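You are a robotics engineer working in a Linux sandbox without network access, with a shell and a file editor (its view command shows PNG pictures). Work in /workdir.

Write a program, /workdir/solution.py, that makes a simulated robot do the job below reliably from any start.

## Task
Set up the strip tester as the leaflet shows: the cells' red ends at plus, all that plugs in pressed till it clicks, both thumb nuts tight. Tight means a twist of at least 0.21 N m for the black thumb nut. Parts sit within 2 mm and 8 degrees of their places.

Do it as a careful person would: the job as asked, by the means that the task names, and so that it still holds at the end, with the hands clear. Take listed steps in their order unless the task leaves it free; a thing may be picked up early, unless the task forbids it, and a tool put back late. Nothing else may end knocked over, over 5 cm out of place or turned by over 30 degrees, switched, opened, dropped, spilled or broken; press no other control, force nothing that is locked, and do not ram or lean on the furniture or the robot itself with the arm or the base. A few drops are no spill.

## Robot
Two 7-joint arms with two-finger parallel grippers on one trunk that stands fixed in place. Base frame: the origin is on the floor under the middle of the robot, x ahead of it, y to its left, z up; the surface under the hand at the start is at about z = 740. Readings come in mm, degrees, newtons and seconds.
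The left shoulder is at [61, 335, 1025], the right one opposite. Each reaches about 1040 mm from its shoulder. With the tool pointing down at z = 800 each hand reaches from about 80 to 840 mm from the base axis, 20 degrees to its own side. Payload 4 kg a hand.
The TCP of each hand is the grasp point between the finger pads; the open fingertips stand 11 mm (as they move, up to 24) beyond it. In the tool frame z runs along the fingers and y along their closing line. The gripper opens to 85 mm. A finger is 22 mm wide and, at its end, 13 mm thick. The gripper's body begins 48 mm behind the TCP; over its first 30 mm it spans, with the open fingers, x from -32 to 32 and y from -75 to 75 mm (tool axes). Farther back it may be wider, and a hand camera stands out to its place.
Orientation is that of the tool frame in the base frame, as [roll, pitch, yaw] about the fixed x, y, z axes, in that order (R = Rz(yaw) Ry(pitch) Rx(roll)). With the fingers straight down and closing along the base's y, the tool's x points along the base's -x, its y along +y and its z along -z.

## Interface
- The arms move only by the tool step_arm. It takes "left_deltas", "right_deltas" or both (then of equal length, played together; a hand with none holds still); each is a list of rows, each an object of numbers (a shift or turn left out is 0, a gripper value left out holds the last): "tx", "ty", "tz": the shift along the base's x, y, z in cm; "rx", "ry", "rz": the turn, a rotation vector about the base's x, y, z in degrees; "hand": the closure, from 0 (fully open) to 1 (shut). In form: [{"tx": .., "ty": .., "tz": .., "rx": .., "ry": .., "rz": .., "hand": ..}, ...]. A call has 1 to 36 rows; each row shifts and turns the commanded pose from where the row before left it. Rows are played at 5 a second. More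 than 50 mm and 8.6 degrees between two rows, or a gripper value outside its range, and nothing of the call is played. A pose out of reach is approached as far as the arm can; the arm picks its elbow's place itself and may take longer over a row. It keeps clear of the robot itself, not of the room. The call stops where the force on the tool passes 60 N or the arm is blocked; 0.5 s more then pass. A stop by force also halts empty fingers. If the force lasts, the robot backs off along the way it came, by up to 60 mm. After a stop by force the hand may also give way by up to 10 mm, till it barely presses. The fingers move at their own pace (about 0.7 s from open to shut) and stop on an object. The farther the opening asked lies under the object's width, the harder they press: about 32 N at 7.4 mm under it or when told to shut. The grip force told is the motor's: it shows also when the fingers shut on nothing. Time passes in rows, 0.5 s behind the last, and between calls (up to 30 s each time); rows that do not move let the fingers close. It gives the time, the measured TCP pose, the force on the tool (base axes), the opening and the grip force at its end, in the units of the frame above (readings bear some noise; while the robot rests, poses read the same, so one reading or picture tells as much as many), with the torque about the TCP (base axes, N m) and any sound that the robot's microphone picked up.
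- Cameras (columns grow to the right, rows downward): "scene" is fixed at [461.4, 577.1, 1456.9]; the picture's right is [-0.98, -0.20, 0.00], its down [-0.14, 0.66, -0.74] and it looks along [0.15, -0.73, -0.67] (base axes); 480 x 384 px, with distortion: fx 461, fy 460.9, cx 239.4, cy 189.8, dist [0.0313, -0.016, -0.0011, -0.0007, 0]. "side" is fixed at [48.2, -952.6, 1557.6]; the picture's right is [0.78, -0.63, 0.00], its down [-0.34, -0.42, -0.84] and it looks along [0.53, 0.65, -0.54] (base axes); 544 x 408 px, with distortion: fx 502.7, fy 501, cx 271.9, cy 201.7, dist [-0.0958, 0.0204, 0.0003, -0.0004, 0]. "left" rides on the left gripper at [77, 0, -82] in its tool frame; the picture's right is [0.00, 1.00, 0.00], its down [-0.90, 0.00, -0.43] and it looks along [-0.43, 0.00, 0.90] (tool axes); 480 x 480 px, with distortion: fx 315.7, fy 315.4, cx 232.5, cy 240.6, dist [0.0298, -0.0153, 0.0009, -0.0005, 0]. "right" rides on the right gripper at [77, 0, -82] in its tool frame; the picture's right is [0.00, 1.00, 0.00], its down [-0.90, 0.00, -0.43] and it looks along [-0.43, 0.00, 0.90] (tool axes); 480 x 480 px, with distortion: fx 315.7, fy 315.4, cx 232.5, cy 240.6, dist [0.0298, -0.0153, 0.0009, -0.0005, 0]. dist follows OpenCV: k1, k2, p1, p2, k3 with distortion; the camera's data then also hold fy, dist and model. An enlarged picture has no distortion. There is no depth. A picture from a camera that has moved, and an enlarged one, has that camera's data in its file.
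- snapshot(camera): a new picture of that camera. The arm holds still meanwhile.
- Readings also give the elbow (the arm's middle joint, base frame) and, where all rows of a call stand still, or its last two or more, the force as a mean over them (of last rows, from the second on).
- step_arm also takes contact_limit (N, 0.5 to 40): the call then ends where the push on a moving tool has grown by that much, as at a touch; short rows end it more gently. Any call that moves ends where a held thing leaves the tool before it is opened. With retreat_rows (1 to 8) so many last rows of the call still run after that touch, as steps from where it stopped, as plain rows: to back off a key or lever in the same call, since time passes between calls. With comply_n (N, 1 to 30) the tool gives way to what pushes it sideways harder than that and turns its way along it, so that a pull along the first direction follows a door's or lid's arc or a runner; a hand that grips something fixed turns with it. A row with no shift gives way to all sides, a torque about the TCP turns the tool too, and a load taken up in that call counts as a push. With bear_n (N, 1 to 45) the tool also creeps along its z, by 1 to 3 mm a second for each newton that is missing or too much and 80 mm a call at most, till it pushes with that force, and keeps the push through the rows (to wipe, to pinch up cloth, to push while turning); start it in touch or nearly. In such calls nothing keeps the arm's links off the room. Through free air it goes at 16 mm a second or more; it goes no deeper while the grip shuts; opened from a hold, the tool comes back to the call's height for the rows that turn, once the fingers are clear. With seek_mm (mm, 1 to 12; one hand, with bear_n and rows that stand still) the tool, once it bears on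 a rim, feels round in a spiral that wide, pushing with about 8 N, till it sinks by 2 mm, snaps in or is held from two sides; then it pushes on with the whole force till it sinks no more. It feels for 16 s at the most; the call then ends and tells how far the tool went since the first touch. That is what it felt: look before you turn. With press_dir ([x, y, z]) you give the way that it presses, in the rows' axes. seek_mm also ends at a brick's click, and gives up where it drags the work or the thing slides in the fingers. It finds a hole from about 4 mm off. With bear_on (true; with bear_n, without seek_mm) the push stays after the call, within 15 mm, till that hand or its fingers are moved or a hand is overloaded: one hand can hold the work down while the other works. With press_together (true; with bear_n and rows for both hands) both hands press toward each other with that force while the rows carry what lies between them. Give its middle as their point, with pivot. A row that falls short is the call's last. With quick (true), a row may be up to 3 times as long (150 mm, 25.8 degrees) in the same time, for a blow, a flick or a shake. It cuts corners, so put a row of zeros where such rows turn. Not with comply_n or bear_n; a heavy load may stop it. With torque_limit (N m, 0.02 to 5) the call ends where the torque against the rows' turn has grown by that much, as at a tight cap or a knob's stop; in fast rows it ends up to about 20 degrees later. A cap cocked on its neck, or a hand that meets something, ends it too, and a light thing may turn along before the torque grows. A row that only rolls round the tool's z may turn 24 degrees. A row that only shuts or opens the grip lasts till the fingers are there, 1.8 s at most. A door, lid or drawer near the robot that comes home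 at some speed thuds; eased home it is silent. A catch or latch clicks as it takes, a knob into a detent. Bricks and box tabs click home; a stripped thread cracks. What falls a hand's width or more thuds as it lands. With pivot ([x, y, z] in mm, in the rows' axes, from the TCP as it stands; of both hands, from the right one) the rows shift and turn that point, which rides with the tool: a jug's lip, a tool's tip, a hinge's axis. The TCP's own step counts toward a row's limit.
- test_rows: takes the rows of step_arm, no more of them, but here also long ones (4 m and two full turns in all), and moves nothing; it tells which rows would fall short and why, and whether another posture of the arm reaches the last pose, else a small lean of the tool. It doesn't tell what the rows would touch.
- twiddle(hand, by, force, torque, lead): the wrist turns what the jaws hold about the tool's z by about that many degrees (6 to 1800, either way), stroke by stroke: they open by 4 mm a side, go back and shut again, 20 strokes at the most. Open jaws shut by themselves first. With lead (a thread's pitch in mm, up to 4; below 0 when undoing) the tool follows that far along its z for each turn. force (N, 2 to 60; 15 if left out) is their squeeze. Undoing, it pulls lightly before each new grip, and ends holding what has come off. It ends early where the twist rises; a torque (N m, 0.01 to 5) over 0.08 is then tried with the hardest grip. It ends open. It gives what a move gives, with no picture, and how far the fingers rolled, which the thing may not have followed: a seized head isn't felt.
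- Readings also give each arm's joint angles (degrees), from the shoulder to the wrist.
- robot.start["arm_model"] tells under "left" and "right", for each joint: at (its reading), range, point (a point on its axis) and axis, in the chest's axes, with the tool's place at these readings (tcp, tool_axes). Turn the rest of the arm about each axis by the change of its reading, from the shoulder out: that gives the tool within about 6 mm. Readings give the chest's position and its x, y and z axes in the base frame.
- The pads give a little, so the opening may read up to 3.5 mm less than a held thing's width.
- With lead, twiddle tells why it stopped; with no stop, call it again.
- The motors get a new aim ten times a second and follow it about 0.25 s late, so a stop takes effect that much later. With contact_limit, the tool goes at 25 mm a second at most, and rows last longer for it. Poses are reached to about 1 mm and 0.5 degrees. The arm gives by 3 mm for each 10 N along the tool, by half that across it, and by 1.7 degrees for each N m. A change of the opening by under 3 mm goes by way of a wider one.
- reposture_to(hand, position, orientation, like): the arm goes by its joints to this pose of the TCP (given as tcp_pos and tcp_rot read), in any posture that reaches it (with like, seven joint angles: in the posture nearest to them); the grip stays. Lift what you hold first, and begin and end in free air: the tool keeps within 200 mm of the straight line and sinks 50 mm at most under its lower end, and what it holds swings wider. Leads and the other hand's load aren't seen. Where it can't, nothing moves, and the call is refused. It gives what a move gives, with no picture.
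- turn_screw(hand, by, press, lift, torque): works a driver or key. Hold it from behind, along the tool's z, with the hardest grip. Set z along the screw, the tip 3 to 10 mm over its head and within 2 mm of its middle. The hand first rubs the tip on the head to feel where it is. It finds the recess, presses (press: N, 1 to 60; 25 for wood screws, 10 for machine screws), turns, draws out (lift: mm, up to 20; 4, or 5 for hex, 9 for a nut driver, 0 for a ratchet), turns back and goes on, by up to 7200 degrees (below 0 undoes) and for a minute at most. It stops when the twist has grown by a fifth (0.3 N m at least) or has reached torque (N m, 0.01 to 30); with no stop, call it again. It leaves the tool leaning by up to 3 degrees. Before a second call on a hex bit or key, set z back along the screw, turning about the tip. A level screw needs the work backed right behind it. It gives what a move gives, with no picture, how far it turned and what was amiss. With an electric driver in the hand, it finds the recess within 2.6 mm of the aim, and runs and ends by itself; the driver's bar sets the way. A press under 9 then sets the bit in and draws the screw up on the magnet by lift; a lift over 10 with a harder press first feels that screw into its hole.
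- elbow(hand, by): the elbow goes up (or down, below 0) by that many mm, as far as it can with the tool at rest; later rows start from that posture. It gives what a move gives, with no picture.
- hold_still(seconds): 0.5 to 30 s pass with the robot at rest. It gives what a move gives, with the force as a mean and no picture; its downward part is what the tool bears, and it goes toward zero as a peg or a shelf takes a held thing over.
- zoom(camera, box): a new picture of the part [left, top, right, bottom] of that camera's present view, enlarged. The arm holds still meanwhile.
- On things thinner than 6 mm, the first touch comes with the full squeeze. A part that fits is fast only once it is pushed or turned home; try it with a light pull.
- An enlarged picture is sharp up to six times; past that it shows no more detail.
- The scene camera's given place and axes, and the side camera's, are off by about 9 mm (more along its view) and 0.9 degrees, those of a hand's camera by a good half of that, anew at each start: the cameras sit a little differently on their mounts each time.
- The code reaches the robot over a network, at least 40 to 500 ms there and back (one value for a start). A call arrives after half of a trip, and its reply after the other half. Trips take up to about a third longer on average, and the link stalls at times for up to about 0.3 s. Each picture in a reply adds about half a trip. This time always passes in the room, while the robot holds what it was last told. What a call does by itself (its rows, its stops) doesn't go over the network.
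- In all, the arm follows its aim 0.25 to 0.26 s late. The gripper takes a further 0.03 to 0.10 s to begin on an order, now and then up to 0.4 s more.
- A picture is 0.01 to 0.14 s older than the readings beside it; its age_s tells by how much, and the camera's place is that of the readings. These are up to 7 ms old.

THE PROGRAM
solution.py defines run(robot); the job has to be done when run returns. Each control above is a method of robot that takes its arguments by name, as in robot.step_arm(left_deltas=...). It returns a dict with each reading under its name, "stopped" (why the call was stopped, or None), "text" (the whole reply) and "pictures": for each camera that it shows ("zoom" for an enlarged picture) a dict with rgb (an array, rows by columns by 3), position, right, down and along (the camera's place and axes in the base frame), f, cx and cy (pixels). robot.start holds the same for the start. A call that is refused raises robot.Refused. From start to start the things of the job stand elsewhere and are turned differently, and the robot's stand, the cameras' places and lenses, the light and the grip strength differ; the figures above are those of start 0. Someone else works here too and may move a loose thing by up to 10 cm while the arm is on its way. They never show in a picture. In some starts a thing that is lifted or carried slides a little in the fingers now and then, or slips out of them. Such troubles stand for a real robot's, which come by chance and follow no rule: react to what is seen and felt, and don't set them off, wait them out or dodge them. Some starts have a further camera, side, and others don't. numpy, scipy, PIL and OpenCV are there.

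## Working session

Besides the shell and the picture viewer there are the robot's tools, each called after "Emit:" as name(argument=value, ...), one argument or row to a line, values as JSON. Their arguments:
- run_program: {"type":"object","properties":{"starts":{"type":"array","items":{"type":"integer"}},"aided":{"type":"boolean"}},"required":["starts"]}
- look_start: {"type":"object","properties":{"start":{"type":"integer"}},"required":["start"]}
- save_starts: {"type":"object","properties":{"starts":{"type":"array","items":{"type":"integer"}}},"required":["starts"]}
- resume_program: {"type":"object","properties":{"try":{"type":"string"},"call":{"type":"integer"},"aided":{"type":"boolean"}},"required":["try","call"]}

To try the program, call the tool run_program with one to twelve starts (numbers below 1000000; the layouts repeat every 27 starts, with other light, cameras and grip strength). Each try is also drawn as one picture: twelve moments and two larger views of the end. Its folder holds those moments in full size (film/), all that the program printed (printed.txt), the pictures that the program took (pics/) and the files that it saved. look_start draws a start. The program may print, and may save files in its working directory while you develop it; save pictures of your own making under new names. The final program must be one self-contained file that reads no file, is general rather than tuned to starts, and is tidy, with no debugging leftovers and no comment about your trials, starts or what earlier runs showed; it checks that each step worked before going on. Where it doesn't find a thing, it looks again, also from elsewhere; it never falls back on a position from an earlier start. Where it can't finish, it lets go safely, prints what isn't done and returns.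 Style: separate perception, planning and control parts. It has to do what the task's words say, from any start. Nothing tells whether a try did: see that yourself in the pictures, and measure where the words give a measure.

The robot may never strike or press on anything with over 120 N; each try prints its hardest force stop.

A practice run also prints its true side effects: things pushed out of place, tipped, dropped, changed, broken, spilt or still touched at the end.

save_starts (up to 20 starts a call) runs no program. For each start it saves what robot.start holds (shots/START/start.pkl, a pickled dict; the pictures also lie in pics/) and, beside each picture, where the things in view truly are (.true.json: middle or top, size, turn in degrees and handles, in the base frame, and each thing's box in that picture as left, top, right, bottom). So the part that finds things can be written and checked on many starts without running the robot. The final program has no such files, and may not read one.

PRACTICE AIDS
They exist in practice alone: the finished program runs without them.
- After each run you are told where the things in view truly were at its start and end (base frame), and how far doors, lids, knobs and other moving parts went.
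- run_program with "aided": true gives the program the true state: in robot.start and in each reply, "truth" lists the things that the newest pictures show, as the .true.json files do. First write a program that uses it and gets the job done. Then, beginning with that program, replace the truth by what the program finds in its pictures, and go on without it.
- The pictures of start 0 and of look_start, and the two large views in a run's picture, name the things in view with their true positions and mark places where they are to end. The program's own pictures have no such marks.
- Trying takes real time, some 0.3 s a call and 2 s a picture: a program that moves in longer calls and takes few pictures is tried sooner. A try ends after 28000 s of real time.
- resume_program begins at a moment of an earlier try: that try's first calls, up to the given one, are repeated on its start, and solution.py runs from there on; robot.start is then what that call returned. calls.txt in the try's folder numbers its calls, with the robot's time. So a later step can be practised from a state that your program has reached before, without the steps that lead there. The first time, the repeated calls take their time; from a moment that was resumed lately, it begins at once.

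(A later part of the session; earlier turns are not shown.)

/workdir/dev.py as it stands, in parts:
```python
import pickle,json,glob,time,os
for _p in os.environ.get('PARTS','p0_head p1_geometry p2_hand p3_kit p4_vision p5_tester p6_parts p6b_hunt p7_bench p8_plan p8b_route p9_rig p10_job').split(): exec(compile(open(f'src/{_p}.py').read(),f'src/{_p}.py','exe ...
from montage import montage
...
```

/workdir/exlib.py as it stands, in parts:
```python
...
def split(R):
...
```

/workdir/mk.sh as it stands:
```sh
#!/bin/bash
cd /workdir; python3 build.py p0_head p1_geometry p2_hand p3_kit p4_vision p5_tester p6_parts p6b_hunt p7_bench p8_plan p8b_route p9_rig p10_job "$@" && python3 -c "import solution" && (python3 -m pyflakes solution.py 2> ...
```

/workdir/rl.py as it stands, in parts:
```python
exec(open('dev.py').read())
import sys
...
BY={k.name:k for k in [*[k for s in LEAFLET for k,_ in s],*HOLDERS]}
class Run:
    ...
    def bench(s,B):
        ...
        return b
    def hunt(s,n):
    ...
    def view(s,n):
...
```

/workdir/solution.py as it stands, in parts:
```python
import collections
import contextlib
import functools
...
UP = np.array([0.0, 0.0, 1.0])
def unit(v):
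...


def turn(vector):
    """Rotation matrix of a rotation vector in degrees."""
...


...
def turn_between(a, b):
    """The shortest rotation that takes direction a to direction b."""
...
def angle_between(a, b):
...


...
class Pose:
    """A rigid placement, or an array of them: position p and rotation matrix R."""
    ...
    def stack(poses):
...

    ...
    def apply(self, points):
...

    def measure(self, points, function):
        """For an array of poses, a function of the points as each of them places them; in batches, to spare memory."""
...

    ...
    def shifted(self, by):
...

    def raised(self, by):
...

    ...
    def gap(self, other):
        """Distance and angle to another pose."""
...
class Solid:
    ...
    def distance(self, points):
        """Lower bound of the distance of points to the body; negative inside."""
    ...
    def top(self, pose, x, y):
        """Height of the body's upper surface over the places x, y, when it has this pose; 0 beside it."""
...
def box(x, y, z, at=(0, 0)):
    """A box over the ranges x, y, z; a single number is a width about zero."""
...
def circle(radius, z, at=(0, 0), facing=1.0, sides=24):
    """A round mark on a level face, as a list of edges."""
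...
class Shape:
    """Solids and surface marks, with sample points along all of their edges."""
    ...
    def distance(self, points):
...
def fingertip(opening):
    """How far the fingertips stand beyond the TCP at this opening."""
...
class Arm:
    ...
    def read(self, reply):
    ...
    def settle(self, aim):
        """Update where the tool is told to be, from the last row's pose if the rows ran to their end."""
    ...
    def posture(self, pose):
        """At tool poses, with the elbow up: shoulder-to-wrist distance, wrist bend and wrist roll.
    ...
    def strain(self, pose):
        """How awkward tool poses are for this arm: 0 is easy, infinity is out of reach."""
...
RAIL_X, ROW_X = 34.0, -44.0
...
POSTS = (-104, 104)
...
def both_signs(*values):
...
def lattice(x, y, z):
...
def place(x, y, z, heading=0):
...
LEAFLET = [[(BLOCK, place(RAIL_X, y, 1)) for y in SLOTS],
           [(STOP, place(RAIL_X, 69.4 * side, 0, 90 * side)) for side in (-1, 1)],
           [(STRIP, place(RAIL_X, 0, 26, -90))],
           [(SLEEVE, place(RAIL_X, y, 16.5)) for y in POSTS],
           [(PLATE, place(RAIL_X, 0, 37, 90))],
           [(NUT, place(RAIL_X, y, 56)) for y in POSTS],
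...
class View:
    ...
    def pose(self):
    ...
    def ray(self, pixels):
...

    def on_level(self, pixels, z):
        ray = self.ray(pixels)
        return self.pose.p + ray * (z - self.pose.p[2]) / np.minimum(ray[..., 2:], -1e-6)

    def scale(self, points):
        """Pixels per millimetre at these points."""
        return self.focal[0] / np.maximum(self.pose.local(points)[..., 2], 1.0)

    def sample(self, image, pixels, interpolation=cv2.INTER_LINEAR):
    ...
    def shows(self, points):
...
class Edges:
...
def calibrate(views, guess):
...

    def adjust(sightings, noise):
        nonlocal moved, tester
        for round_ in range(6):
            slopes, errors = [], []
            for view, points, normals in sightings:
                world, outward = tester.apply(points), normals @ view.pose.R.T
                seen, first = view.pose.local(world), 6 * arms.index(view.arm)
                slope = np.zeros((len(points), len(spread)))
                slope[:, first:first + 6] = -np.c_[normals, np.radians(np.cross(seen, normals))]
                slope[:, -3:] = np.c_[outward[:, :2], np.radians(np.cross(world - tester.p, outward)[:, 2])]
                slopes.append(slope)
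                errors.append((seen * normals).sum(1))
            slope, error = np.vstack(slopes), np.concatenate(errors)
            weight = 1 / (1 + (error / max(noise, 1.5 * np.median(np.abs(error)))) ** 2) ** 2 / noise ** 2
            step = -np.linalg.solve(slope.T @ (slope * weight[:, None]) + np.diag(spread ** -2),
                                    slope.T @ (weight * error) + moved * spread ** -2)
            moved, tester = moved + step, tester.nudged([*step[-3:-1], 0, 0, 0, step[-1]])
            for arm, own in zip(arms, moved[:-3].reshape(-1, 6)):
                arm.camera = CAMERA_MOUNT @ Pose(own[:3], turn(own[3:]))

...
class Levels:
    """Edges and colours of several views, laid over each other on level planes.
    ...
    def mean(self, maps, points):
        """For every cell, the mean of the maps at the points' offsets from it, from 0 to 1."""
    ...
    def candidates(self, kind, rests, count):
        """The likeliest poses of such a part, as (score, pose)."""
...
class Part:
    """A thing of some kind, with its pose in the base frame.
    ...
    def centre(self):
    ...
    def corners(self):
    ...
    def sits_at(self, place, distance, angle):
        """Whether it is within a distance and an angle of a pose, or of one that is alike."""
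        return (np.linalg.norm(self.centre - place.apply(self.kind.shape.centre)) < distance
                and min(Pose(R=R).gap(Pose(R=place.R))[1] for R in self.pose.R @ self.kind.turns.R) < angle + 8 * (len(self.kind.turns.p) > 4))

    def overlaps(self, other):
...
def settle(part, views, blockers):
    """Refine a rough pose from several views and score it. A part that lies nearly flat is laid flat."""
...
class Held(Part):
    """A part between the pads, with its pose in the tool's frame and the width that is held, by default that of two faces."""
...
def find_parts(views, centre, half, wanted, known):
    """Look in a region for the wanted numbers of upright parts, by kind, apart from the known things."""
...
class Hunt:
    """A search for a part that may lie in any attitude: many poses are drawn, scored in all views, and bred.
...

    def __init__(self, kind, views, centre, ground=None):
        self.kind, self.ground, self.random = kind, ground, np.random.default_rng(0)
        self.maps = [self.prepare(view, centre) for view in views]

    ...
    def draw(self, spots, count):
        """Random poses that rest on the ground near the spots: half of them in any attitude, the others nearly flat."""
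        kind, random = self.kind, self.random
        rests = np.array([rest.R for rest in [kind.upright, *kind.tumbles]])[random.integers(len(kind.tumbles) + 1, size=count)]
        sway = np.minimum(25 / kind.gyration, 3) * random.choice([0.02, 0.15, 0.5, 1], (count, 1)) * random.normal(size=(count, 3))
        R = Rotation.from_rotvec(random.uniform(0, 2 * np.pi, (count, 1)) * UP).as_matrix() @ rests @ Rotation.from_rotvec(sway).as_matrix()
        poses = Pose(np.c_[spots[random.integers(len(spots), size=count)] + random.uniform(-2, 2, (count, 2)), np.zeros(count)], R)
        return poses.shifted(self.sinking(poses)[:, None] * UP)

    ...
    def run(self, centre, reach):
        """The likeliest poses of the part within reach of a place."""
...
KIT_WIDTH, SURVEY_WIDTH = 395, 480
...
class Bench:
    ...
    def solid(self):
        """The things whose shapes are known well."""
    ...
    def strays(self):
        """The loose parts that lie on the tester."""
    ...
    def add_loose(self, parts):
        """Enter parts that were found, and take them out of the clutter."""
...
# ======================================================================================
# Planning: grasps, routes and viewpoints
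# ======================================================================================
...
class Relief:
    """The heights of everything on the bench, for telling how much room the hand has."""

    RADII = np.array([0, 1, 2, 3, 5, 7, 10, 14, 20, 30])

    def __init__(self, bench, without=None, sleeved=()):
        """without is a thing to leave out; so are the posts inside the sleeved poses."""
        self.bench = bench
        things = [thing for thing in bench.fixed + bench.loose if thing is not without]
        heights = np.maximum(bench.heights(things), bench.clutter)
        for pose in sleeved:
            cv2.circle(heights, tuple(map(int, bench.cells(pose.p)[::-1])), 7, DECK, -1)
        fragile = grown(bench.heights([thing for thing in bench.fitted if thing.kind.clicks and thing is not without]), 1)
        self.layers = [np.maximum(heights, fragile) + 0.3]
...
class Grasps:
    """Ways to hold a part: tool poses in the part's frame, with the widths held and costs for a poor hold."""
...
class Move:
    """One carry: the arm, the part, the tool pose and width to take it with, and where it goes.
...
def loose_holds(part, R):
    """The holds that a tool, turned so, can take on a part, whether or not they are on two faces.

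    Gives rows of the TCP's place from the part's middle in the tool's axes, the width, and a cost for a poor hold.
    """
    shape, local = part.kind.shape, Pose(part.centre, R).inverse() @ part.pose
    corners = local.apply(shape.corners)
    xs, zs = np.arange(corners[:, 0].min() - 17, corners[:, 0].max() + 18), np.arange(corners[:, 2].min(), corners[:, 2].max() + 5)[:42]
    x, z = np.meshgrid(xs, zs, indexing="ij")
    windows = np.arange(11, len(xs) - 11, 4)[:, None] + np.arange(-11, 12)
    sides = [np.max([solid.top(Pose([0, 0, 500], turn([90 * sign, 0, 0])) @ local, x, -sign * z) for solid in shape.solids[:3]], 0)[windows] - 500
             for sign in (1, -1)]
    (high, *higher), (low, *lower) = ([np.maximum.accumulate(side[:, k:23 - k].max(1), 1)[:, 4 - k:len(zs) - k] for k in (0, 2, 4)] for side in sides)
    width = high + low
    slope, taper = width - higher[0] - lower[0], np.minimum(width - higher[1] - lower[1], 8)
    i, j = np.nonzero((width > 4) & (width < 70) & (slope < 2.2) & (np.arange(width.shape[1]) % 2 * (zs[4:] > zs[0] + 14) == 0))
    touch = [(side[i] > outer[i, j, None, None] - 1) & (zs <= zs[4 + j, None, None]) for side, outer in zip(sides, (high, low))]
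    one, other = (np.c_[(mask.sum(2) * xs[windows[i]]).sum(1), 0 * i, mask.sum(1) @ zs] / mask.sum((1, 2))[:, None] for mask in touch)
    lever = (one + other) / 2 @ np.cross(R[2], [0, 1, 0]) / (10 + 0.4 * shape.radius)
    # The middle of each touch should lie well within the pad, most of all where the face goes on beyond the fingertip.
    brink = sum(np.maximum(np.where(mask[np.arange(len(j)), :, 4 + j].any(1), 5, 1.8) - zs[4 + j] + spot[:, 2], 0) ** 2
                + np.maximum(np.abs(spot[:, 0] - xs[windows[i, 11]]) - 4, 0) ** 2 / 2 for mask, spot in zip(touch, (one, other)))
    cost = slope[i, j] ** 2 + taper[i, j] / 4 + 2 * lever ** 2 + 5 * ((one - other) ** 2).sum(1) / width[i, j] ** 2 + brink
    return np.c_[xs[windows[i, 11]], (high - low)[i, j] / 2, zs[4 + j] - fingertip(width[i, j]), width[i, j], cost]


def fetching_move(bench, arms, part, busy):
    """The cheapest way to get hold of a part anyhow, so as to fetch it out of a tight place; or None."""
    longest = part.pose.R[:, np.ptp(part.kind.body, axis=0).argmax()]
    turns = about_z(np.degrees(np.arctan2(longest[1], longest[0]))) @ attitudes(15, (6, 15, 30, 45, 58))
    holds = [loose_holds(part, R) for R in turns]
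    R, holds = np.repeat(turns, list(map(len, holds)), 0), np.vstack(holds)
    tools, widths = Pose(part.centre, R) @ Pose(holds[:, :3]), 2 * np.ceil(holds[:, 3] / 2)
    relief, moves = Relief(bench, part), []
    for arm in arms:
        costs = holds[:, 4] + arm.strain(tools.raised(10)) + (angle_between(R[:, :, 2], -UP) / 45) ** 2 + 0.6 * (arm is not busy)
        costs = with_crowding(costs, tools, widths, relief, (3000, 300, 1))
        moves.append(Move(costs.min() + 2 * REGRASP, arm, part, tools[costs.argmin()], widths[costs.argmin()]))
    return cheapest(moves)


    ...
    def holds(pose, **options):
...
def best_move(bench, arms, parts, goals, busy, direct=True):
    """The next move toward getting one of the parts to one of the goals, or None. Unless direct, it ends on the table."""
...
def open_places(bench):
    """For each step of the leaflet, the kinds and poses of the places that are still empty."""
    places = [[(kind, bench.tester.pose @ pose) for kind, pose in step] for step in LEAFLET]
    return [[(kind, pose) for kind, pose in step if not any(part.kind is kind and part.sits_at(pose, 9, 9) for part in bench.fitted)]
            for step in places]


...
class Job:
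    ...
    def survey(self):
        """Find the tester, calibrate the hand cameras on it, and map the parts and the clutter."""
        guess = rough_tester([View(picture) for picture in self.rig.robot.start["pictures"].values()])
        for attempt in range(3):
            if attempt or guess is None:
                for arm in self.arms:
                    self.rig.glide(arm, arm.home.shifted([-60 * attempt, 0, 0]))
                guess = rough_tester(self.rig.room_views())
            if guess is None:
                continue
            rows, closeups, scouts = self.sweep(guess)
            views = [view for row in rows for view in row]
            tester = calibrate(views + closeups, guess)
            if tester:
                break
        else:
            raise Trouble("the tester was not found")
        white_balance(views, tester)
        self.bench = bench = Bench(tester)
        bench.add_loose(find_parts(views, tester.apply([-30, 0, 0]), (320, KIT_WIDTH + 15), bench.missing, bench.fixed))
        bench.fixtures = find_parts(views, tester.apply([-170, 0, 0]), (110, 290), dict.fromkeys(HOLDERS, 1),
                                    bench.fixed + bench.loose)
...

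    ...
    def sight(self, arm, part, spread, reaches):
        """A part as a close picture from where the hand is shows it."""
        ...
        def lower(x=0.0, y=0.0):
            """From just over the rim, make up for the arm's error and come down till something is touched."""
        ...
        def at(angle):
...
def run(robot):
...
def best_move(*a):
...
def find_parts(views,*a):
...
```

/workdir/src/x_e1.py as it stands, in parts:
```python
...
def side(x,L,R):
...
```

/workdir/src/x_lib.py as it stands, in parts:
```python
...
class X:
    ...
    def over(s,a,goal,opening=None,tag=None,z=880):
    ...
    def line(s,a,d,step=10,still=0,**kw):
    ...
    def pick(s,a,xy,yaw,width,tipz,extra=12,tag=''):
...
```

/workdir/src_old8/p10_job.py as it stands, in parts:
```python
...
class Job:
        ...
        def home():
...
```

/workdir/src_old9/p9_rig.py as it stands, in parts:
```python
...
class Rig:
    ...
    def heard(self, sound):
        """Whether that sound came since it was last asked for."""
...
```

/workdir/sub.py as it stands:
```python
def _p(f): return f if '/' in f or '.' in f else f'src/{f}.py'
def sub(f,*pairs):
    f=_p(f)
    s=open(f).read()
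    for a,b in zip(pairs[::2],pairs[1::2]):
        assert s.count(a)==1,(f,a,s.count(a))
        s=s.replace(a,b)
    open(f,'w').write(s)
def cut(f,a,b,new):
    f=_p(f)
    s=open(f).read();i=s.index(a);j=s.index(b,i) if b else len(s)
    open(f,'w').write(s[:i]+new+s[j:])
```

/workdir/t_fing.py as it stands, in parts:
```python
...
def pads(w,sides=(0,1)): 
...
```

View /workdir/v/a.png

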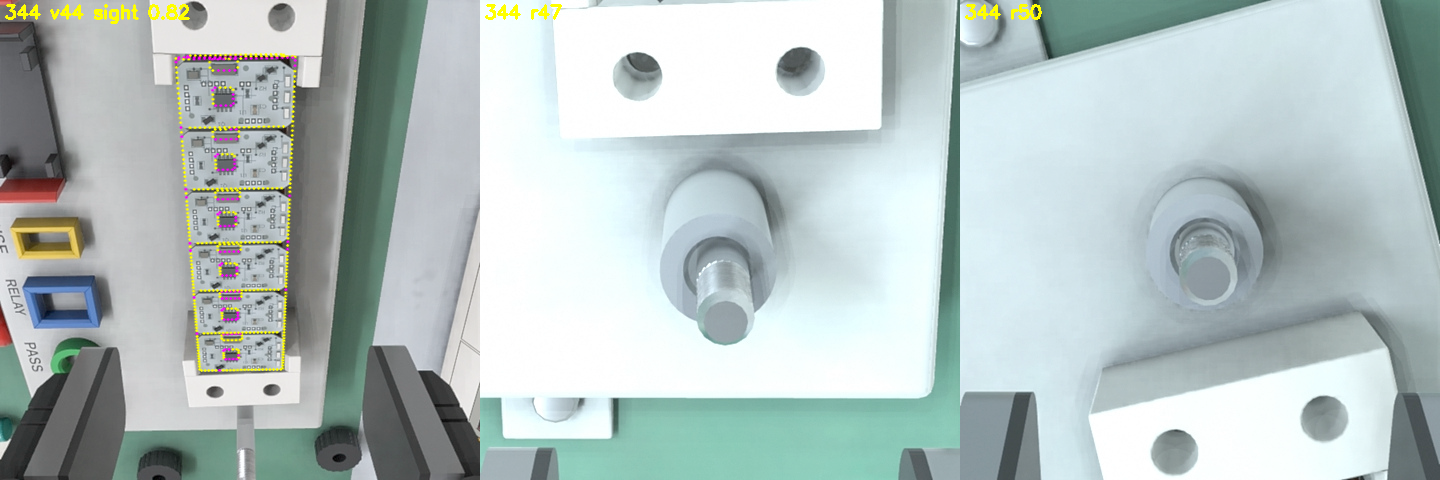

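```bash
cd /workdir; cat build.py; cat > lint.py <<'E'
import ast,collections,re
src=open('solution.py').read();t=ast.parse(src)
defs=collections.Counter();uses=collections.Counter()
for n in ast.walk(t):
    if isinstance(n,(ast.FunctionDef,ast.ClassDef)):defs[n.name]+=1
    elif isinstance(n,ast.Name):(uses if isinstance(n.ctx,ast.Load) else defs)[n.id]+=1
    elif isinstance(n,ast.Attribute):(uses if isinstance(n.ctx,ast.Load) else defs)[n.attr]+=1
    elif isinstance(n,ast.alias):defs[(n.asname or n.name)]+=1
print('unused',[d for d in defs if not uses[d] and not d.startswith('_')])
for f in ast.walk(t):
    if isinstance(f,ast.FunctionDef):
        ld={n.id for n in ast.walk(f) if isinstance(n,ast.Name) and isinstance(n.ctx,ast.Load)}
        st={n.id for n in ast.walk(f) if isinstance(n,ast.Name) and isinstance(n.ctx,ast.Store)}|{a.arg for a in f.args.args}
        u=[x for x in st-ld if x not in('_','self')]
        if u:print(f.name,u)
L=src.splitlines();print(len(L),'lines; over 120:',sum(len(l)>120 for l in L),'over 130:',sum(len(l)>130 for l in L),max(map(len,L)))
print('no doc:',[f.name for f in ast.walk(t) if isinstance(f,(ast.FunctionDef,ast.ClassDef)) and not ast.get_docstring(f) and f.end_lineno-f.lineno>6 and f.name!='__init__'])
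E
./mk.sh; python3 lint.py
```

```text
import sys
def build(parts,out='solution.py'):
    open(out,'w').write('\n\n'.join(open(p if '/' in p else f'src/{p}.py').read().rstrip('\n')+'\n' for p in parts))
if __name__=='__main__': build(sys.argv[1:])
unused ['on_level', 'round_']
calibrate ['round_']
adjust ['round_']
2636 lines; over 120: 86 over 130: 21 150
no doc: ['read', 'adjust', 'points_in', 'make', 'make', 'cost']
```

```bash
cd /workdir; awk 'length>126 {print FILENAME":"FNR": "$0}' src/p*.py
```

```text
src/p10_job.py:28:             way = [arm.aim, arm.aim.raised(arm.home.p[2] - arm.aim.p[2]), Pose(arm.home.p + [60, -100 * arm.side, 0], arm.aim.R)]
src/p10_job.py:136:         """Look for the missing parts of a kind: at the open places near a point, round that point, then all over the table."""
src/p1_geometry.py:81:         return np.concatenate([function(self[first:first + size].apply(points[None])) for first in range(0, len(self.p), size)] or [[]])
src/p2_hand.py:156:         return stretch[..., 0], *np.degrees([np.arccos(np.clip(z, -1, 1)), -self.side * np.arctan2(y, x), np.arctan2(inward, z)])
src/p3_kit.py:62:         self.core = np.vstack([main.centre + share * (main.corners[::len(main.corners) // 8] - main.centre) for share in (0.15, 0.5, 0.85)])
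src/p3_kit.py:141:              Shape([box(238, 48, 8)], [edge for x in POSTS for face in (1, -1) for edge in circle(5, 4 * face, (x, 0), face)]),
src/p3_kit.py:153:          Shape([box(90, 68, (0, 4)), *[box(4, 6, (4, 12), at[:2]) for at in lattice((-34.5, -15.5, 15.5, 34.5), (-20, 20), [0])]],
src/p3_kit.py:174:                                *[box(4, 6, (0, 14), (ROW_X + x, bay + y)) for bay in CELL_BAYS for x, y in both_signs(8.5, 19)]],
src/p4_vision.py:121:         profile = np.mean([self.view.sample(self.view.channels, line + k * self.along[:, None]) for k in (-1.5, 0, 1.5)], 0) / 40
src/p6_parts.py:89:             target, source = (tuple(slice(max(-k, 0), max(n - max(k, 0), 0)) for k, n in zip(s, total.shape)) for s in (shift, -shift))
src/p6_parts.py:167:                 and min(Pose(R=R).gap(Pose(R=place.R))[1] for R in self.pose.R @ self.kind.turns.R) < angle + 8 * (len(self.kind.turns.p) > 4))
src/p6_parts.py:179:     ranked = [(view.shows(corners).mean() * np.cos(np.radians(angle_between(view.pose.p - part.centre, UP))), view) for view in views]
src/p6_parts.py:238:         return Held(self.kind, self.pose.swung(turn_between(axis, [0, np.sign(axis[1]), 0]), middle).shifted([0, -middle[1], 0]))
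src/p6b_hunt.py:33:         colours, clear = (cv2.resize(image, (size, size), interpolation=cv2.INTER_AREA) for image in (view.colours, view.clear))
src/p6b_hunt.py:86:         rests = np.array([rest.R for rest in [kind.upright, *kind.tumbles]])[random.integers(len(kind.tumbles) + 1, size=count)]
src/p6b_hunt.py:87:         sway = np.minimum(25 / kind.gyration, 3) * random.choice([0.02, 0.15, 0.5, 1], (count, 1)) * random.normal(size=(count, 3))
src/p6b_hunt.py:88:         R = Rotation.from_rotvec(random.uniform(0, 2 * np.pi, (count, 1)) * UP).as_matrix() @ rests @ Rotation.from_rotvec(sway).as_matrix()
src/p6b_hunt.py:89:         poses = Pose(np.c_[spots[random.integers(len(spots), size=count)] + random.uniform(-2, 2, (count, 2)), np.zeros(count)], R)
src/p6b_hunt.py:96:         R = poses.R[:, None] @ Rotation.from_rotvec((noise[..., 3:] / self.kind.gyration).reshape(-1, 3)).as_matrix().reshape(-1, 12, 3, 3)
src/p6b_hunt.py:127:         for count, level, step in [(3000, 0, 4), (2000, 0, 3.5), (1200, 0, 3), (800, 1, 2.5), (500, 1, 2), (300, 1, 2), (200, 1, 1.5),
src/p6b_hunt.py:149:     flat = Levels(views, centre, [reach + kind.shape.radius] * 2).candidates(kind, [kind.upright, *kind.tumbles, *kind.perches], 30)
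src/p6b_hunt.py:152:     parts = [settle(Part(kind, pose), views, blockers) for pose in [*guesses, *flat, *Hunt(kind, views, centre, ground).run(centre, reach)]]
src/p6b_hunt.py:184:     swung = Pose.stack([held.pose.swung(turn([0, angle, 0]), pad) for angle in np.arange(-180, 180, 120 / max(shape.radius, 20))])
src/p6b_hunt.py:192:     jaws = lattice(range(-11, 12, 2), (1 - held.width / 2, 0, held.width / 2 - 1), fingertip(held.width) - np.arange(0, 34, 2))
src/p7_bench.py:134:         heights = cv2.dilate(heights, cv2.getStructuringElement(cv2.MORPH_RECT if step % 5 in (0, 3) else cv2.MORPH_CROSS, (3, 3)))
src/p8_plan.py:35:             each = np.interp(room - pads[point], [-9, -4, 0, 1, 2, 3, 5, 7, 10, 14], [45, 22, 9, 6, 3, 1.6, 0.7, 0.35, 0.15, 0])
src/p8_plan.py:98:     usable[usable] = poses[usable].measure(points[near], lambda placed: (kind.shape.distance(placed) - 0.5 * pads[near]).min(1)) > 0
src/p8_plan.py:106:     return Grasps(poses, np.concatenate([grasps.widths for grasps in sets]), np.concatenate([grasps.costs for grasps in sets]))
src/p8_plan.py:175:                 moves.append(Move(costs[goal, best], arm, part, picks[best], grasps.widths[useful[best]], goals[goal], fitting))
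src/p8_plan.py:186:     xs, zs = np.arange(corners[:, 0].min() - 17, corners[:, 0].max() + 18), np.arange(corners[:, 2].min(), corners[:, 2].max() + 5)[:42]
src/p8_plan.py:189:     sides = [np.max([solid.top(Pose([0, 0, 500], turn([90 * sign, 0, 0])) @ local, x, -sign * z) for solid in shape.solids[:3]], 0)[windows] - 500
src/p8_plan.py:191:     (high, *higher), (low, *lower) = ([np.maximum.accumulate(side[:, k:23 - k].max(1), 1)[:, 4 - k:len(zs) - k] for k in (0, 2, 4)] for side in sides)
src/p8_plan.py:194:     i, j = np.nonzero((width > 4) & (width < 70) & (slope < 2.2) & (np.arange(width.shape[1]) % 2 * (zs[4:] > zs[0] + 14) == 0))
src/p8_plan.py:195:     touch = [(side[i] > outer[i, j, None, None] - 1) & (zs <= zs[4 + j, None, None]) for side, outer in zip(sides, (high, low))]
src/p8_plan.py:196:     one, other = (np.c_[(mask.sum(2) * xs[windows[i]]).sum(1), 0 * i, mask.sum(1) @ zs] / mask.sum((1, 2))[:, None] for mask in touch)
src/p8_plan.py:200:                 + np.maximum(np.abs(spot[:, 0] - xs[windows[i, 11]]) - 4, 0) ** 2 / 2 for mask, spot in zip(touch, (one, other)))
src/p8_plan.py:214:         costs = holds[:, 4] + arm.strain(tools.raised(10)) + (angle_between(R[:, :, 2], -UP) / 45) ** 2 + 0.6 * (arm is not busy)
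src/p8b_route.py:4:     return [[(kind, pose) for kind, pose in step if not any(part.kind is kind and part.sits_at(pose, 9, 9) for part in bench.fitted)]
src/p8b_route.py:86:     return poses, arm.strain(poses) + (angle_between(lines, sight) / 15) ** 2 + np.abs(arm.posture(poses)[2] - arm.joints[6]) / 120
src/p9_rig.py:35:         sounds = [sound.strip() for line in reply["text"].splitlines() if line.startswith("heard:") for sound in line[6:].split(",")]
```

```bash
cd /workdir; cp solution.py v/before_tidy.py; cat > e.py <<'E'
exec(open('sub.py').read())
sub('p0_head','import collections\n','''"""Sets up the strip tester as its leaflet shows.

The hand cameras are calibrated on the tester, and the parts are found by fitting their shapes to the pictures.
Each part is then taken, carried, fitted and checked in the leaflet's order; one that is lost is looked for again.
Lengths are in millimetres and angles in degrees, in the robot's base frame unless another is named.
"""

import collections
''')
sub('p1_geometry','''        return np.concatenate([function(self[first:first + size].apply(points[None])) for first in range(0, len(self.p), size)] or [[]])
''','''        batches = [self[first:first + size] for first in range(0, len(self.p), size)]
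        return np.concatenate([function(batch.apply(points[None])) for batch in batches] or [[]])
''')
sub('p2_hand','''        return stretch[..., 0], *np.degrees([np.arccos(np.clip(z, -1, 1)), -self.side * np.arctan2(y, x), np.arctan2(inward, z)])
''','''        angles = np.degrees([np.arccos(np.clip(z, -1, 1)), -self.side * np.arctan2(y, x), np.arctan2(inward, z)])
        return stretch[..., 0], *angles
''')
sub('p3_kit','''        self.core = np.vstack([main.centre + share * (main.corners[::len(main.corners) // 8] - main.centre) for share in (0.15, 0.5, 0.85)])
''','''        spokes = main.corners[::len(main.corners) // 8] - main.centre
        self.core = np.vstack([main.centre + share * spokes for share in (0.15, 0.5, 0.85)])
''','''             Shape([box(238, 48, 8)], [edge for x in POSTS for face in (1, -1) for edge in circle(5, 4 * face, (x, 0), face)]),
''','''             Shape([box(238, 48, 8)],
                   [edge for x in POSTS for face in (1, -1) for edge in circle(5, 4 * face, (x, 0), face)]),
''','''         Shape([box(90, 68, (0, 4)), *[box(4, 6, (4, 12), at[:2]) for at in lattice((-34.5, -15.5, 15.5, 34.5), (-20, 20), [0])]],
''','''         Shape([box(90, 68, (0, 4)),
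                *[box(4, 6, (4, 12), (x, y)) for x in (-34.5, -15.5, 15.5, 34.5) for y in (-20, 20)]],
''','''                               *[box(4, 6, (0, 14), (ROW_X + x, bay + y)) for bay in CELL_BAYS for x, y in both_signs(8.5, 19)]],
''','''                               *[box(4, 6, (0, 14), (ROW_X + x, bay + y))
                                 for bay in CELL_BAYS for x, y in both_signs(8.5, 19)]],
''')
cut('p4_vision','    def on_level(','    def scale(','')
sub('p4_vision','''        profile = np.mean([self.view.sample(self.view.channels, line + k * self.along[:, None]) for k in (-1.5, 0, 1.5)], 0) / 40
''','''        lines = [line + k * self.along[:, None] for k in (-1.5, 0, 1.5)]
        profile = np.mean([self.view.sample(self.view.channels, each) for each in lines], 0) / 40
''')
def head(f,t):
    s=open(f'src/{f}.py').read();bar='# '+'='*86+'\n'
    open(f'src/{f}.py','w').write(bar+f'# {t}\n'+bar+'\n'+s)
head('p5_tester','Perception: the tester, and the hand cameras\' calibration on it')
head('p6_parts','Perception: parts that lie flat')
head('p6b_hunt','Perception: parts in any attitude, and parts in the hand')
head('p7_bench','Perception: the map of the bench')
head('p8b_route','Planning: the order of work, routes, viewpoints and strokes')
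sub('p8_plan','# Planning: grasps, routes and viewpoints','# Planning: grasps and moves')
sub('p5_tester','for round_ in range(6)','for _ in range(6)',
'''    def adjust(sightings, noise):
''','''    def adjust(sightings, noise):
        """Move the cameras and the tester till the points of each sighting lie in its planes of sight."""
''')
sub('p6_parts','''            target, source = (tuple(slice(max(-k, 0), max(n - max(k, 0), 0)) for k, n in zip(s, total.shape)) for s in (shift, -shift))
''','''            target, source = (tuple(slice(max(-k, 0), max(n - max(k, 0), 0)) for k, n in zip(way, total.shape))
                              for way in (shift, -shift))
''','''        return (np.linalg.norm(self.centre - place.apply(self.kind.shape.centre)) < distance
                and min(Pose(R=R).gap(Pose(R=place.R))[1] for R in self.pose.R @ self.kind.turns.R) < angle + 8 * (len(self.kind.turns.p) > 4))
''','''        turned = min(Pose(R=R).gap(Pose(R=place.R))[1] for R in self.pose.R @ self.kind.turns.R)
        is_round = len(self.kind.turns.p) > 4
        return np.linalg.norm(self.centre - place.apply(self.kind.shape.centre)) < distance and turned < angle + 8 * is_round
''','''    ranked = [(view.shows(corners).mean() * np.cos(np.radians(angle_between(view.pose.p - part.centre, UP))), view) for view in views]
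''','''    ranked = [(view.shows(corners).mean() * unit(view.pose.p - part.centre)[2], view) for view in views]
''','''        return Held(self.kind, self.pose.swung(turn_between(axis, [0, np.sign(axis[1]), 0]), middle).shifted([0, -middle[1], 0]))
''','''        square = self.pose.swung(turn_between(axis, [0, np.sign(axis[1]), 0]), middle)
        return Held(self.kind, square.shifted([0, -middle[1], 0]))
''')
sub('p6b_hunt','''        colours, clear = (cv2.resize(image, (size, size), interpolation=cv2.INTER_AREA) for image in (view.colours, view.clear))
''','''        colours, clear = (cv2.resize(image, (size, size), interpolation=cv2.INTER_AREA)
                          for image in (view.colours, view.clear))
''')
cut('p6b_hunt','        rests = np.array([rest.R','        return poses.shifted(self.sinking','''        rests = np.array([rest.R for rest in [kind.upright, *kind.tumbles]])
        rests = rests[random.integers(len(rests), size=count)]
        sway = np.minimum(25 / kind.gyration, 3) * random.choice([0.02, 0.15, 0.5, 1], (count, 1))
        sway = Rotation.from_rotvec(sway * random.normal(size=(count, 3))).as_matrix()
        spin = Rotation.from_rotvec(random.uniform(0, 2 * np.pi, (count, 1)) * UP).as_matrix()
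        places = spots[random.integers(len(spots), size=count)] + random.uniform(-2, 2, (count, 2))
        poses = Pose(np.c_[places, np.zeros(count)], spin @ rests @ sway)
''')
sub('p6b_hunt','''        R = poses.R[:, None] @ Rotation.from_rotvec((noise[..., 3:] / self.kind.gyration).reshape(-1, 3)).as_matrix().reshape(-1, 12, 3, 3)
''','''        turns = Rotation.from_rotvec((noise[..., 3:] / self.kind.gyration).reshape(-1, 3)).as_matrix()
        R = poses.R[:, None] @ turns.reshape(-1, 12, 3, 3)
''','''        for count, level, step in [(3000, 0, 4), (2000, 0, 3.5), (1200, 0, 3), (800, 1, 2.5), (500, 1, 2), (300, 1, 2), (200, 1, 1.5),
                                   (120, 2, 1.5), (80, 2, 1), (60, 2, 1), (60, 2, 0.7)]:
''','''        for count, level, step in self.ROUNDS:
''','''    def __init__(self, kind, views, centre, ground=None):
''','''    # For each round of breeding: the poses kept, the edges' sharpness, and the size of the variations.
    ROUNDS = [(3000, 0, 4), (2000, 0, 3.5), (1200, 0, 3), (800, 1, 2.5), (500, 1, 2), (300, 1, 2), (200, 1, 1.5),
              (120, 2, 1.5), (80, 2, 1), (60, 2, 1), (60, 2, 0.7)]

    def __init__(self, kind, views, centre, ground=None):
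''','''    flat = Levels(views, centre, [reach + kind.shape.radius] * 2).candidates(kind, [kind.upright, *kind.tumbles, *kind.perches], 30)
''','''    rests = [kind.upright, *kind.tumbles, *kind.perches]
    flat = Levels(views, centre, [reach + kind.shape.radius] * 2).candidates(kind, rests, 30)
''','''    parts = [settle(Part(kind, pose), views, blockers) for pose in [*guesses, *flat, *Hunt(kind, views, centre, ground).run(centre, reach)]]
''','''    bred = Hunt(kind, views, centre, ground).run(centre, reach)
    parts = [settle(Part(kind, pose), views, blockers) for pose in [*guesses, *flat, *bred]]
''','''    swung = Pose.stack([held.pose.swung(turn([0, angle, 0]), pad) for angle in np.arange(-180, 180, 120 / max(shape.radius, 20))])
''','''    angles = np.arange(-180, 180, 120 / max(shape.radius, 20))
    swung = Pose.stack([held.pose.swung(turn([0, angle, 0]), pad) for angle in angles])
''','''    jaws = lattice(range(-11, 12, 2), (1 - held.width / 2, 0, held.width / 2 - 1), fingertip(held.width) - np.arange(0, 34, 2))
''','''    inside = held.width / 2 - 1
    jaws = lattice(range(-11, 12, 2), (-inside, 0, inside), fingertip(held.width) - np.arange(0, 34, 2))
''')
sub('p7_bench','''        heights = cv2.dilate(heights, cv2.getStructuringElement(cv2.MORPH_RECT if step % 5 in (0, 3) else cv2.MORPH_CROSS, (3, 3)))
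''','''        element = cv2.MORPH_RECT if step % 5 in (0, 3) else cv2.MORPH_CROSS
        heights = cv2.dilate(heights, cv2.getStructuringElement(element, (3, 3)))
''')
sub('p8_plan','''            each = np.interp(room - pads[point], [-9, -4, 0, 1, 2, 3, 5, 7, 10, 14], [45, 22, 9, 6, 3, 1.6, 0.7, 0.35, 0.15, 0])
''','''            each = np.interp(room - pads[point], self.GAPS, self.GAP_COSTS)
''','''    RADII = np.array([0, 1, 2, 3, 5, 7, 10, 14, 20, 30])
''','''    RADII = np.array([0, 1, 2, 3, 5, 7, 10, 14, 20, 30])
    GAPS, GAP_COSTS = [-9, -4, 0, 1, 2, 3, 5, 7, 10, 14], [45, 22, 9, 6, 3, 1.6, 0.7, 0.35, 0.15, 0]
''','''    usable[usable] = poses[usable].measure(points[near], lambda placed: (kind.shape.distance(placed) - 0.5 * pads[near]).min(1)) > 0
''','''    room = poses[usable].measure(points[near], lambda placed: (kind.shape.distance(placed) - 0.5 * pads[near]).min(1))
    usable[usable] = room > 0
''','''    return Grasps(poses, np.concatenate([grasps.widths for grasps in sets]), np.concatenate([grasps.costs for grasps in sets]))
''','''    return Grasps(poses, np.hstack([grasps.widths for grasps in sets]), np.hstack([grasps.costs for grasps in sets]))
''','''                moves.append(Move(costs[goal, best], arm, part, picks[best], grasps.widths[useful[best]], goals[goal], fitting))
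''','''                width = grasps.widths[useful[best]]
                moves.append(Move(costs[goal, best], arm, part, picks[best], width, goals[goal], fitting))
''','''        costs = holds[:, 4] + arm.strain(tools.raised(10)) + (angle_between(R[:, :, 2], -UP) / 45) ** 2 + 0.6 * (arm is not busy)
''','''        costs = holds[:, 4] + arm.strain(tools.raised(10)) + leaning + 0.6 * (arm is not busy)
''','''    relief, moves = Relief(bench, part), []
    for arm in arms:
        costs = holds''','''    relief, leaning, moves = Relief(bench, part), (angle_between(R[:, :, 2], -UP) / 45) ** 2, []
    for arm in arms:
        costs = holds''')
cut('p8_plan','    xs, zs = np.arange(corners[:, 0].min() - 17','    return np.c_[xs[windows[i, 11]]','''    xs = np.arange(corners[:, 0].min() - 17, corners[:, 0].max() + 18)
    zs = np.arange(corners[:, 2].min(), corners[:, 2].max() + 5)[:42]
    x, z = np.meshgrid(xs, zs, indexing="ij")
    windows = np.arange(11, len(xs) - 11, 4)[:, None] + np.arange(-11, 12)

    def bulge(sign):
        """How far the part stands out toward one pad, over each window that the pad may cover."""
        laid = Pose([0, 0, 500], turn([90 * sign, 0, 0])) @ local
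        return np.max([solid.top(laid, x, -sign * z) for solid in shape.solids[:3]], 0)[windows] - 500

    def stops(side):
        """Where a pad comes to rest at each window and depth; and where it would if it were 2 and 4 mm smaller all round."""
        return [np.maximum.accumulate(side[:, k:23 - k].max(1), 1)[:, 4 - k:len(zs) - k] for k in (0, 2, 4)]

    sides = [bulge(1), bulge(-1)]
    (high, *higher), (low, *lower) = map(stops, sides)
    width = high + low
    slope, taper = width - higher[0] - lower[0], np.minimum(width - higher[1] - lower[1], 8)
    sampled = (np.arange(width.shape[1]) % 2 == 0) | (zs[4:] <= zs[0] + 14)
    i, j = np.nonzero((width > 4) & (width < 70) & (slope < 2.2) & sampled)
    covered = zs <= zs[4 + j, None, None]
    touch = [covered & (side[i] > outer[i, j, None, None] - 1) for side, outer in zip(sides, (high, low))]
    one, other = (np.c_[(mask.sum(2) * xs[windows[i]]).sum(1), 0 * i, mask.sum(1) @ zs] / mask.sum((1, 2))[:, None]
                  for mask in touch)
    lever = (one + other) / 2 @ np.cross(R[2], [0, 1, 0]) / (10 + 0.4 * shape.radius)
    cost = slope[i, j] ** 2 + taper[i, j] / 4 + 2 * lever ** 2 + 5 * ((one - other) ** 2).sum(1) / width[i, j] ** 2
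    # The middle of each touch should lie well within the pad, most of all where the face goes on beyond the fingertip.
    for mask, spot in zip(touch, (one, other)):
        margin = np.where(mask[np.arange(len(j)), :, 4 + j].any(1), 5, 1.8)
        cost += np.maximum(margin - zs[4 + j] + spot[:, 2], 0) ** 2
        cost += np.maximum(np.abs(spot[:, 0] - xs[windows[i, 11]]) - 4, 0) ** 2 / 2
''')
sub('p8b_route','''    places = [[(kind, bench.tester.pose @ pose) for kind, pose in step] for step in LEAFLET]
    return [[(kind, pose) for kind, pose in step if not any(part.kind is kind and part.sits_at(pose, 9, 9) for part in bench.fitted)]
            for step in places]
''','''    def filled(kind, pose):
        return any(part.kind is kind and part.sits_at(pose, 9, 9) for part in bench.fitted)

    steps = [[(kind, bench.tester.pose @ pose) for kind, pose in step] for step in LEAFLET]
    return [[(kind, pose) for kind, pose in step if not filled(kind, pose)] for step in steps]
''','''    return poses, arm.strain(poses) + (angle_between(lines, sight) / 15) ** 2 + np.abs(arm.posture(poses)[2] - arm.joints[6]) / 120
''','''    rolling = np.abs(arm.posture(poses)[2] - arm.joints[6])
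    return poses, arm.strain(poses) + (angle_between(lines, sight) / 15) ** 2 + rolling / 120
''')
sub('p9_rig','''        sounds = [sound.strip() for line in reply["text"].splitlines() if line.startswith("heard:") for sound in line[6:].split(",")]
''','''        lines = [line.partition(":") for line in reply["text"].splitlines()]
        sounds = [sound.strip() for label, _, heard in lines if label == "heard" for sound in heard.split(",")]
''')
sub('p10_job','''            way = [arm.aim, arm.aim.raised(arm.home.p[2] - arm.aim.p[2]), Pose(arm.home.p + [60, -100 * arm.side, 0], arm.aim.R)]
''','''            beside = Pose(arm.home.p + [60, -100 * arm.side, 0], arm.aim.R)
            way = [arm.aim, arm.aim.raised(beside.p[2] - arm.aim.p[2]), beside]
''','''"""Look for the missing parts of a kind: at the open places near a point, round that point, then all over the table."""''',
'''"""Look for the missing parts of a kind: at the open places near a point, round that point, then all over."""''',
'''        bench.add_loose(find_parts(views, tester.apply([-30, 0, 0]), (320, KIT_WIDTH + 15), bench.missing, bench.fixed))
''','''        bench.add_loose(find_parts(views + [view for pair in scouts for view in pair], tester.apply([-30, 0, 0]),
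                                   (320, KIT_WIDTH + 15), bench.missing, bench.fixed))
''')
E
python3 e.py && ./mk.sh && python3 lint.py; grep -n "def ray" -A3 solution.py; grep -c "\.ray(" solution.py; cat dev.py; cat t_rp.py
```

```text
unused ['ray']
2707 lines; over 120: 47 over 130: 0 126
no doc: ['read', 'points_in', 'make', 'make', 'cost']
694:    def ray(self, pixels):
695-        flat = (np.asarray(pixels, float) - self.centre) / self.focal
696-        return np.concatenate([flat, np.ones_like(flat[..., :1])], -1) @ self.pose.R.T
697-
0
import pickle,json,glob,time,os
for _p in os.environ.get('PARTS','p0_head p1_geometry p2_hand p3_kit p4_vision p5_tester p6_parts p6b_hunt p7_bench p8_plan p8b_route p9_rig p10_job').split(): exec(compile(open(f'src/{_p}.py').read(),f'src/{_p}.py','exec'))
from montage import montage
np.set_printoptions(suppress=True,precision=2,linewidth=170)
TESTERS={int(k):v for k,v in json.load(open('tester.json')).items()}
def load_survey(d):
    s=int(d.split('start')[-1].strip('/'))%27;st=pickle.load(open(f'shots/{s}/start.pkl','rb'));arms={n:Arm(n,st) for n in('left','right')}
    L=pickle.load(open(d+'/log.pkl','rb'));V=[]
    for l in L:
        v=View(l['pic'],arms[l['hand']]);v.tag=l['tag'];v.l=l;v.opening=l.get('w',85);v.reading=Pose(l['p'],l['R']);V.append(v)
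    return s,st,arms,V
def overlay(v,items,z=1,gamma=.75,crop=None):
    im=cv2.resize((255*(v.rgb[:,:,::-1]/255.)**gamma).astype('u1'),None,fx=z,fy=z,interpolation=cv2.INTER_CUBIC).copy()
    for sh,pose in items:
        e=Edges(v,sh,pose).search(1);m=e.matched(.5)
        for u,k in zip(e.pixels,m): cv2.circle(im,(int((u[0]+.5)*z*16-8),int((u[1]+.5)*z*16-8)),12,(0,255,255) if k else (255,0,255),-1,cv2.LINE_AA,4)
    return im

def ortho(v,z,x0,x1,y0,y1,cell=1.,img=None):
    g=level_grid(np.arange(x1,x0,-cell),np.arange(y1,y0,-cell),z);px=v.project(g)
    o=v.sample(v.rgb if img is None else img,px);return o*(v.sample(v.clear,px,cv2.INTER_NEAREST)>0)[...,None]
def grid_on(o,x0,x1,y0,y1,cell=1.,step=50):
    o=np.ascontiguousarray(o)
    for x in range(int(x0//step+1)*step,int(x1),step): r=int((x1-x)/cell);o[r,::4]=(0,255,255);cv2.putText(o,str(x),(2,r-2),0,.45,(0,255,255),1)
    for y in range(int(y0//step+1)*step,int(y1),step): c=int((y1-y)/cell);o[::4,c]=(0,255,255);cv2.putText(o,str(y),(c+2,12),0,.45,(0,255,255),1)
    return o
def fit_dims(make,x0,pose,views,spread,reaches=(3,2,1.5,1,.7,.5),pspread=(5,5,0,0,0,5),blockers=()):
    """make(x)->Shape with fixed topology; numeric dims fit through edge offsets"""
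    x=np.array(x0,float);spread=np.array(spread,float)
    for reach in reaches:
        sh=make(x);pose=fit_pose(sh,pose,views,pspread,(reach,),blockers=blockers)
        E=[Edges(v,sh,pose,blockers).search(reach) for v in views]
        r=np.concatenate([(e.offset/e.scale)[e.found] for e in E]);J=[]
        for k in range(len(x)):
            s2=make(x+.02*np.eye(len(x))[k]);col=[]
            for e in E:
                P=e.local[e.found]
                if len(s2.points)==len(sh.points):
                    i=np.array([np.argmin(abs(sh.points-p).sum(1)) for p in P],int);Q=s2.points[i]
                else: Q=P
                col.append(((e.view.project(pose.apply(Q))-e.pixels[e.found])*e.across[e.found]).sum(1)/e.scale[e.found]/.02)
            J.append(np.concatenate(col))
        for k in range(6):
            if pspread[k]: J.append(np.concatenate([((e.view.project(pose.nudged(.02*np.eye(6)[k]).apply(e.local[e.found]))-e.pixels[e.found])*e.across[e.found]).sum(1)/e.scale[e.found]/.02 for e in E]))
        J=np.array(J).T;sp=np.r_[spread,[p for p in pspread if p]];d=np.zeros(len(sp))
        for _ in range(5):
            w=1/(1+((r-J@d)/(.4*reach))**2)**2
            d=np.linalg.solve(J.T@(J*w[:,None])+np.diag(sp**-2.),J.T@(w*r))
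        x+=d[:len(x)];st=np.zeros(6);st[np.array(pspread)>0]=d[len(x):];pose=pose.nudged(st)
    return x,pose,np.median(abs(r))
def crop(v,items,P,rad,out=300):
    u=v.project(np.array(P,float));r=rad*v.scale(np.array(P,float));z=out/2/r
    im=cv2.warpAffine((255*(v.rgb[:,:,::-1]/255.)**.75).astype('u1'),np.array([[z,0,out/2-z*u[0]],[0,z,out/2-z*u[1]]]),(out,out),flags=cv2.INTER_CUBIC)
    for sh,pose in items:
        e=Edges(v,sh,pose).search(1);m=e.matched(.5)
        for q,k in zip((e.pixels-u)*z+out/2,m): cv2.circle(im,(int(q[0]*16),int(q[1]*16)),14,(0,255,255) if k else (255,0,255),-1,cv2.LINE_AA,4)
    return im
exec(open('rl.py').read())
# t_rp.py START:n,n  replan
for a in sys.argv[1:]:
    d,ns=a.split(':');r=Run(d)
    for n in ns.split(','):
        p=r.L['plans'][int(n)];b=r.bench(p['bench']);k=BY[p['kind']];t=time.time()
        parts=b.strays[:1] or [x for x in b.loose if x.kind is k]
        m=best_move(b,list(r.arms.values()),parts,[Pose(*g)@Pose([0,0,4*(k is PLATE and r.d[5:8]<'027')]) for g in p['goals']],None,not b.strays)
        y,l=yaw_and_lean(m.pick.R);tip=m.pick.apply([0,0,fingertip(m.width)])
        print(d,n,k.name,m.part.centre,f'cost {m.cost:.1f}',m.arm.name,'tip',tip,'y',round(y),l.round(),'w',m.width,'in tool',m.pick.local(m.part.centre)-[0,0,fingertip(m.width)],m.goal and m.goal.p,m.fitting,f'{time.time()-t:.0f}s')
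```

```bash
cd /workdir; export OMP_NUM_THREADS=1 OPENBLAS_NUM_THREADS=1; python3 - <<'E'
exec(open('sub.py').read())
cut('p4_vision','    def ray(','    def scale(','')
E
./mk.sh; python3 lint.py
cat > t_eq.py <<'E'
import sys,os
src=open('rl.py').read().replace("exec(open('dev.py').read())","import pickle,json,glob,time,os\nexec(open(sys.argv[1]).read())")
exec(src)
np.set_printoptions(suppress=True,precision=2,linewidth=170)
for d,plans,hunts in (('321',[0,6,8,12,19,20],[0,13,16]),('299',[9,10],[0])):
    r=Run(d)
    for n in plans:
        p=r.L['plans'][n];b=r.bench(p['bench']);k=BY[p['kind']]
        parts=b.strays[:1] or [x for x in b.loose if x.kind is k]
        m=best_move(b,list(r.arms.values()),parts,[Pose(*g) for g in p['goals']],None,not b.strays)
        print(d,n,k.name,f'{m.cost:.3f}',m.pick.p,m.width)
        m=fetching_move(b,list(r.arms.values()),parts[0],None)
        print('  fetch',f'{m.cost:.3f}',m.pick.p,m.width, len(sum(open_places(b),[])))
    for n in hunts:
        print(d,'hunt',n,[(p.centre.round(2).tolist(),round(p.score,3)) for p in r.hunt(n)[0]])
E
python3 t_eq.py v/before_tidy.py > v/eq_a.txt 2>&1 & python3 t_eq.py solution.py > v/eq_b.txt 2>&1; wait; diff v/eq_a.txt v/eq_b.txt && echo same; cut -c1-150 v/eq_b.txt
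```

```text
unused []
2703 lines; over 120: 47 over 130: 0 126
no doc: ['read', 'points_in', 'make', 'make', 'cost']
same
321 0 probe block 1.792 [565.23 373.42 775.72] 30.0
  fetch 10.644 [328.67 199.87 774.15] 18.0 20
321 6 end stop 0.951 [536.91 270.23 770.31] 48.0
  fetch 10.600 [536.91 270.23 775.31] 48.0 14
321 8 sample strip 2.247 [435.23 -15.02 776.24] 34.0
  fetch 10.861 [436.96 -12.51 775.34] 36.0 12
321 12 spacer sleeve 12.661 [612.06  87.47 835.25] 17.9
  fetch 11.119 [606.78  93.81 835.46] 34.0 10
321 19 cell 4.486 [ 541.05 -158.    768.87] 14.0
  fetch 10.676 [ 541.02 -156.45  764.36] 52.0 5
321 20 cell 3.268 [ 541.22 -155.96  767.94] 14.0
  fetch 10.872 [ 541.06 -152.96  763.95] 50.0 5
321 hunt 0 [([714.4, 190.59, 793.44], np.float64(0.557)), ([719.95, 178.71, 756.5], np.float64(0.469)), ([743.89, 171.96, 748.95], np.float64(0.367)),
321 hunt 13 [([768.07, -176.56, 756.5], np.float64(0.942))]
321 hunt 16 [([540.25, -156.05, 747.03], np.float64(0.877))]
299 9 sample strip 12.089 [501.07 -84.04 765.46] 34.0
  fetch 12.268 [500.98 -83.55 764.7 ] 34.0 12
299 10 sample strip 4.631 [ 583.74 -126.12  775.3 ] 34.0
  fetch 10.604 [ 583.61 -113.71  774.76] 36.0 12
299 hunt 0 [([501.07, -84.06, 742.7], np.float64(0.826)), ([501.07, -84.06, 742.7], np.float64(0.825)), ([501.07, -84.06, 742.7], np.float64(0.825)), 
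```

```bash
cd /workdir; cp -r src src_old11; ./mk.sh x_debug
```

```text
(no output)
```

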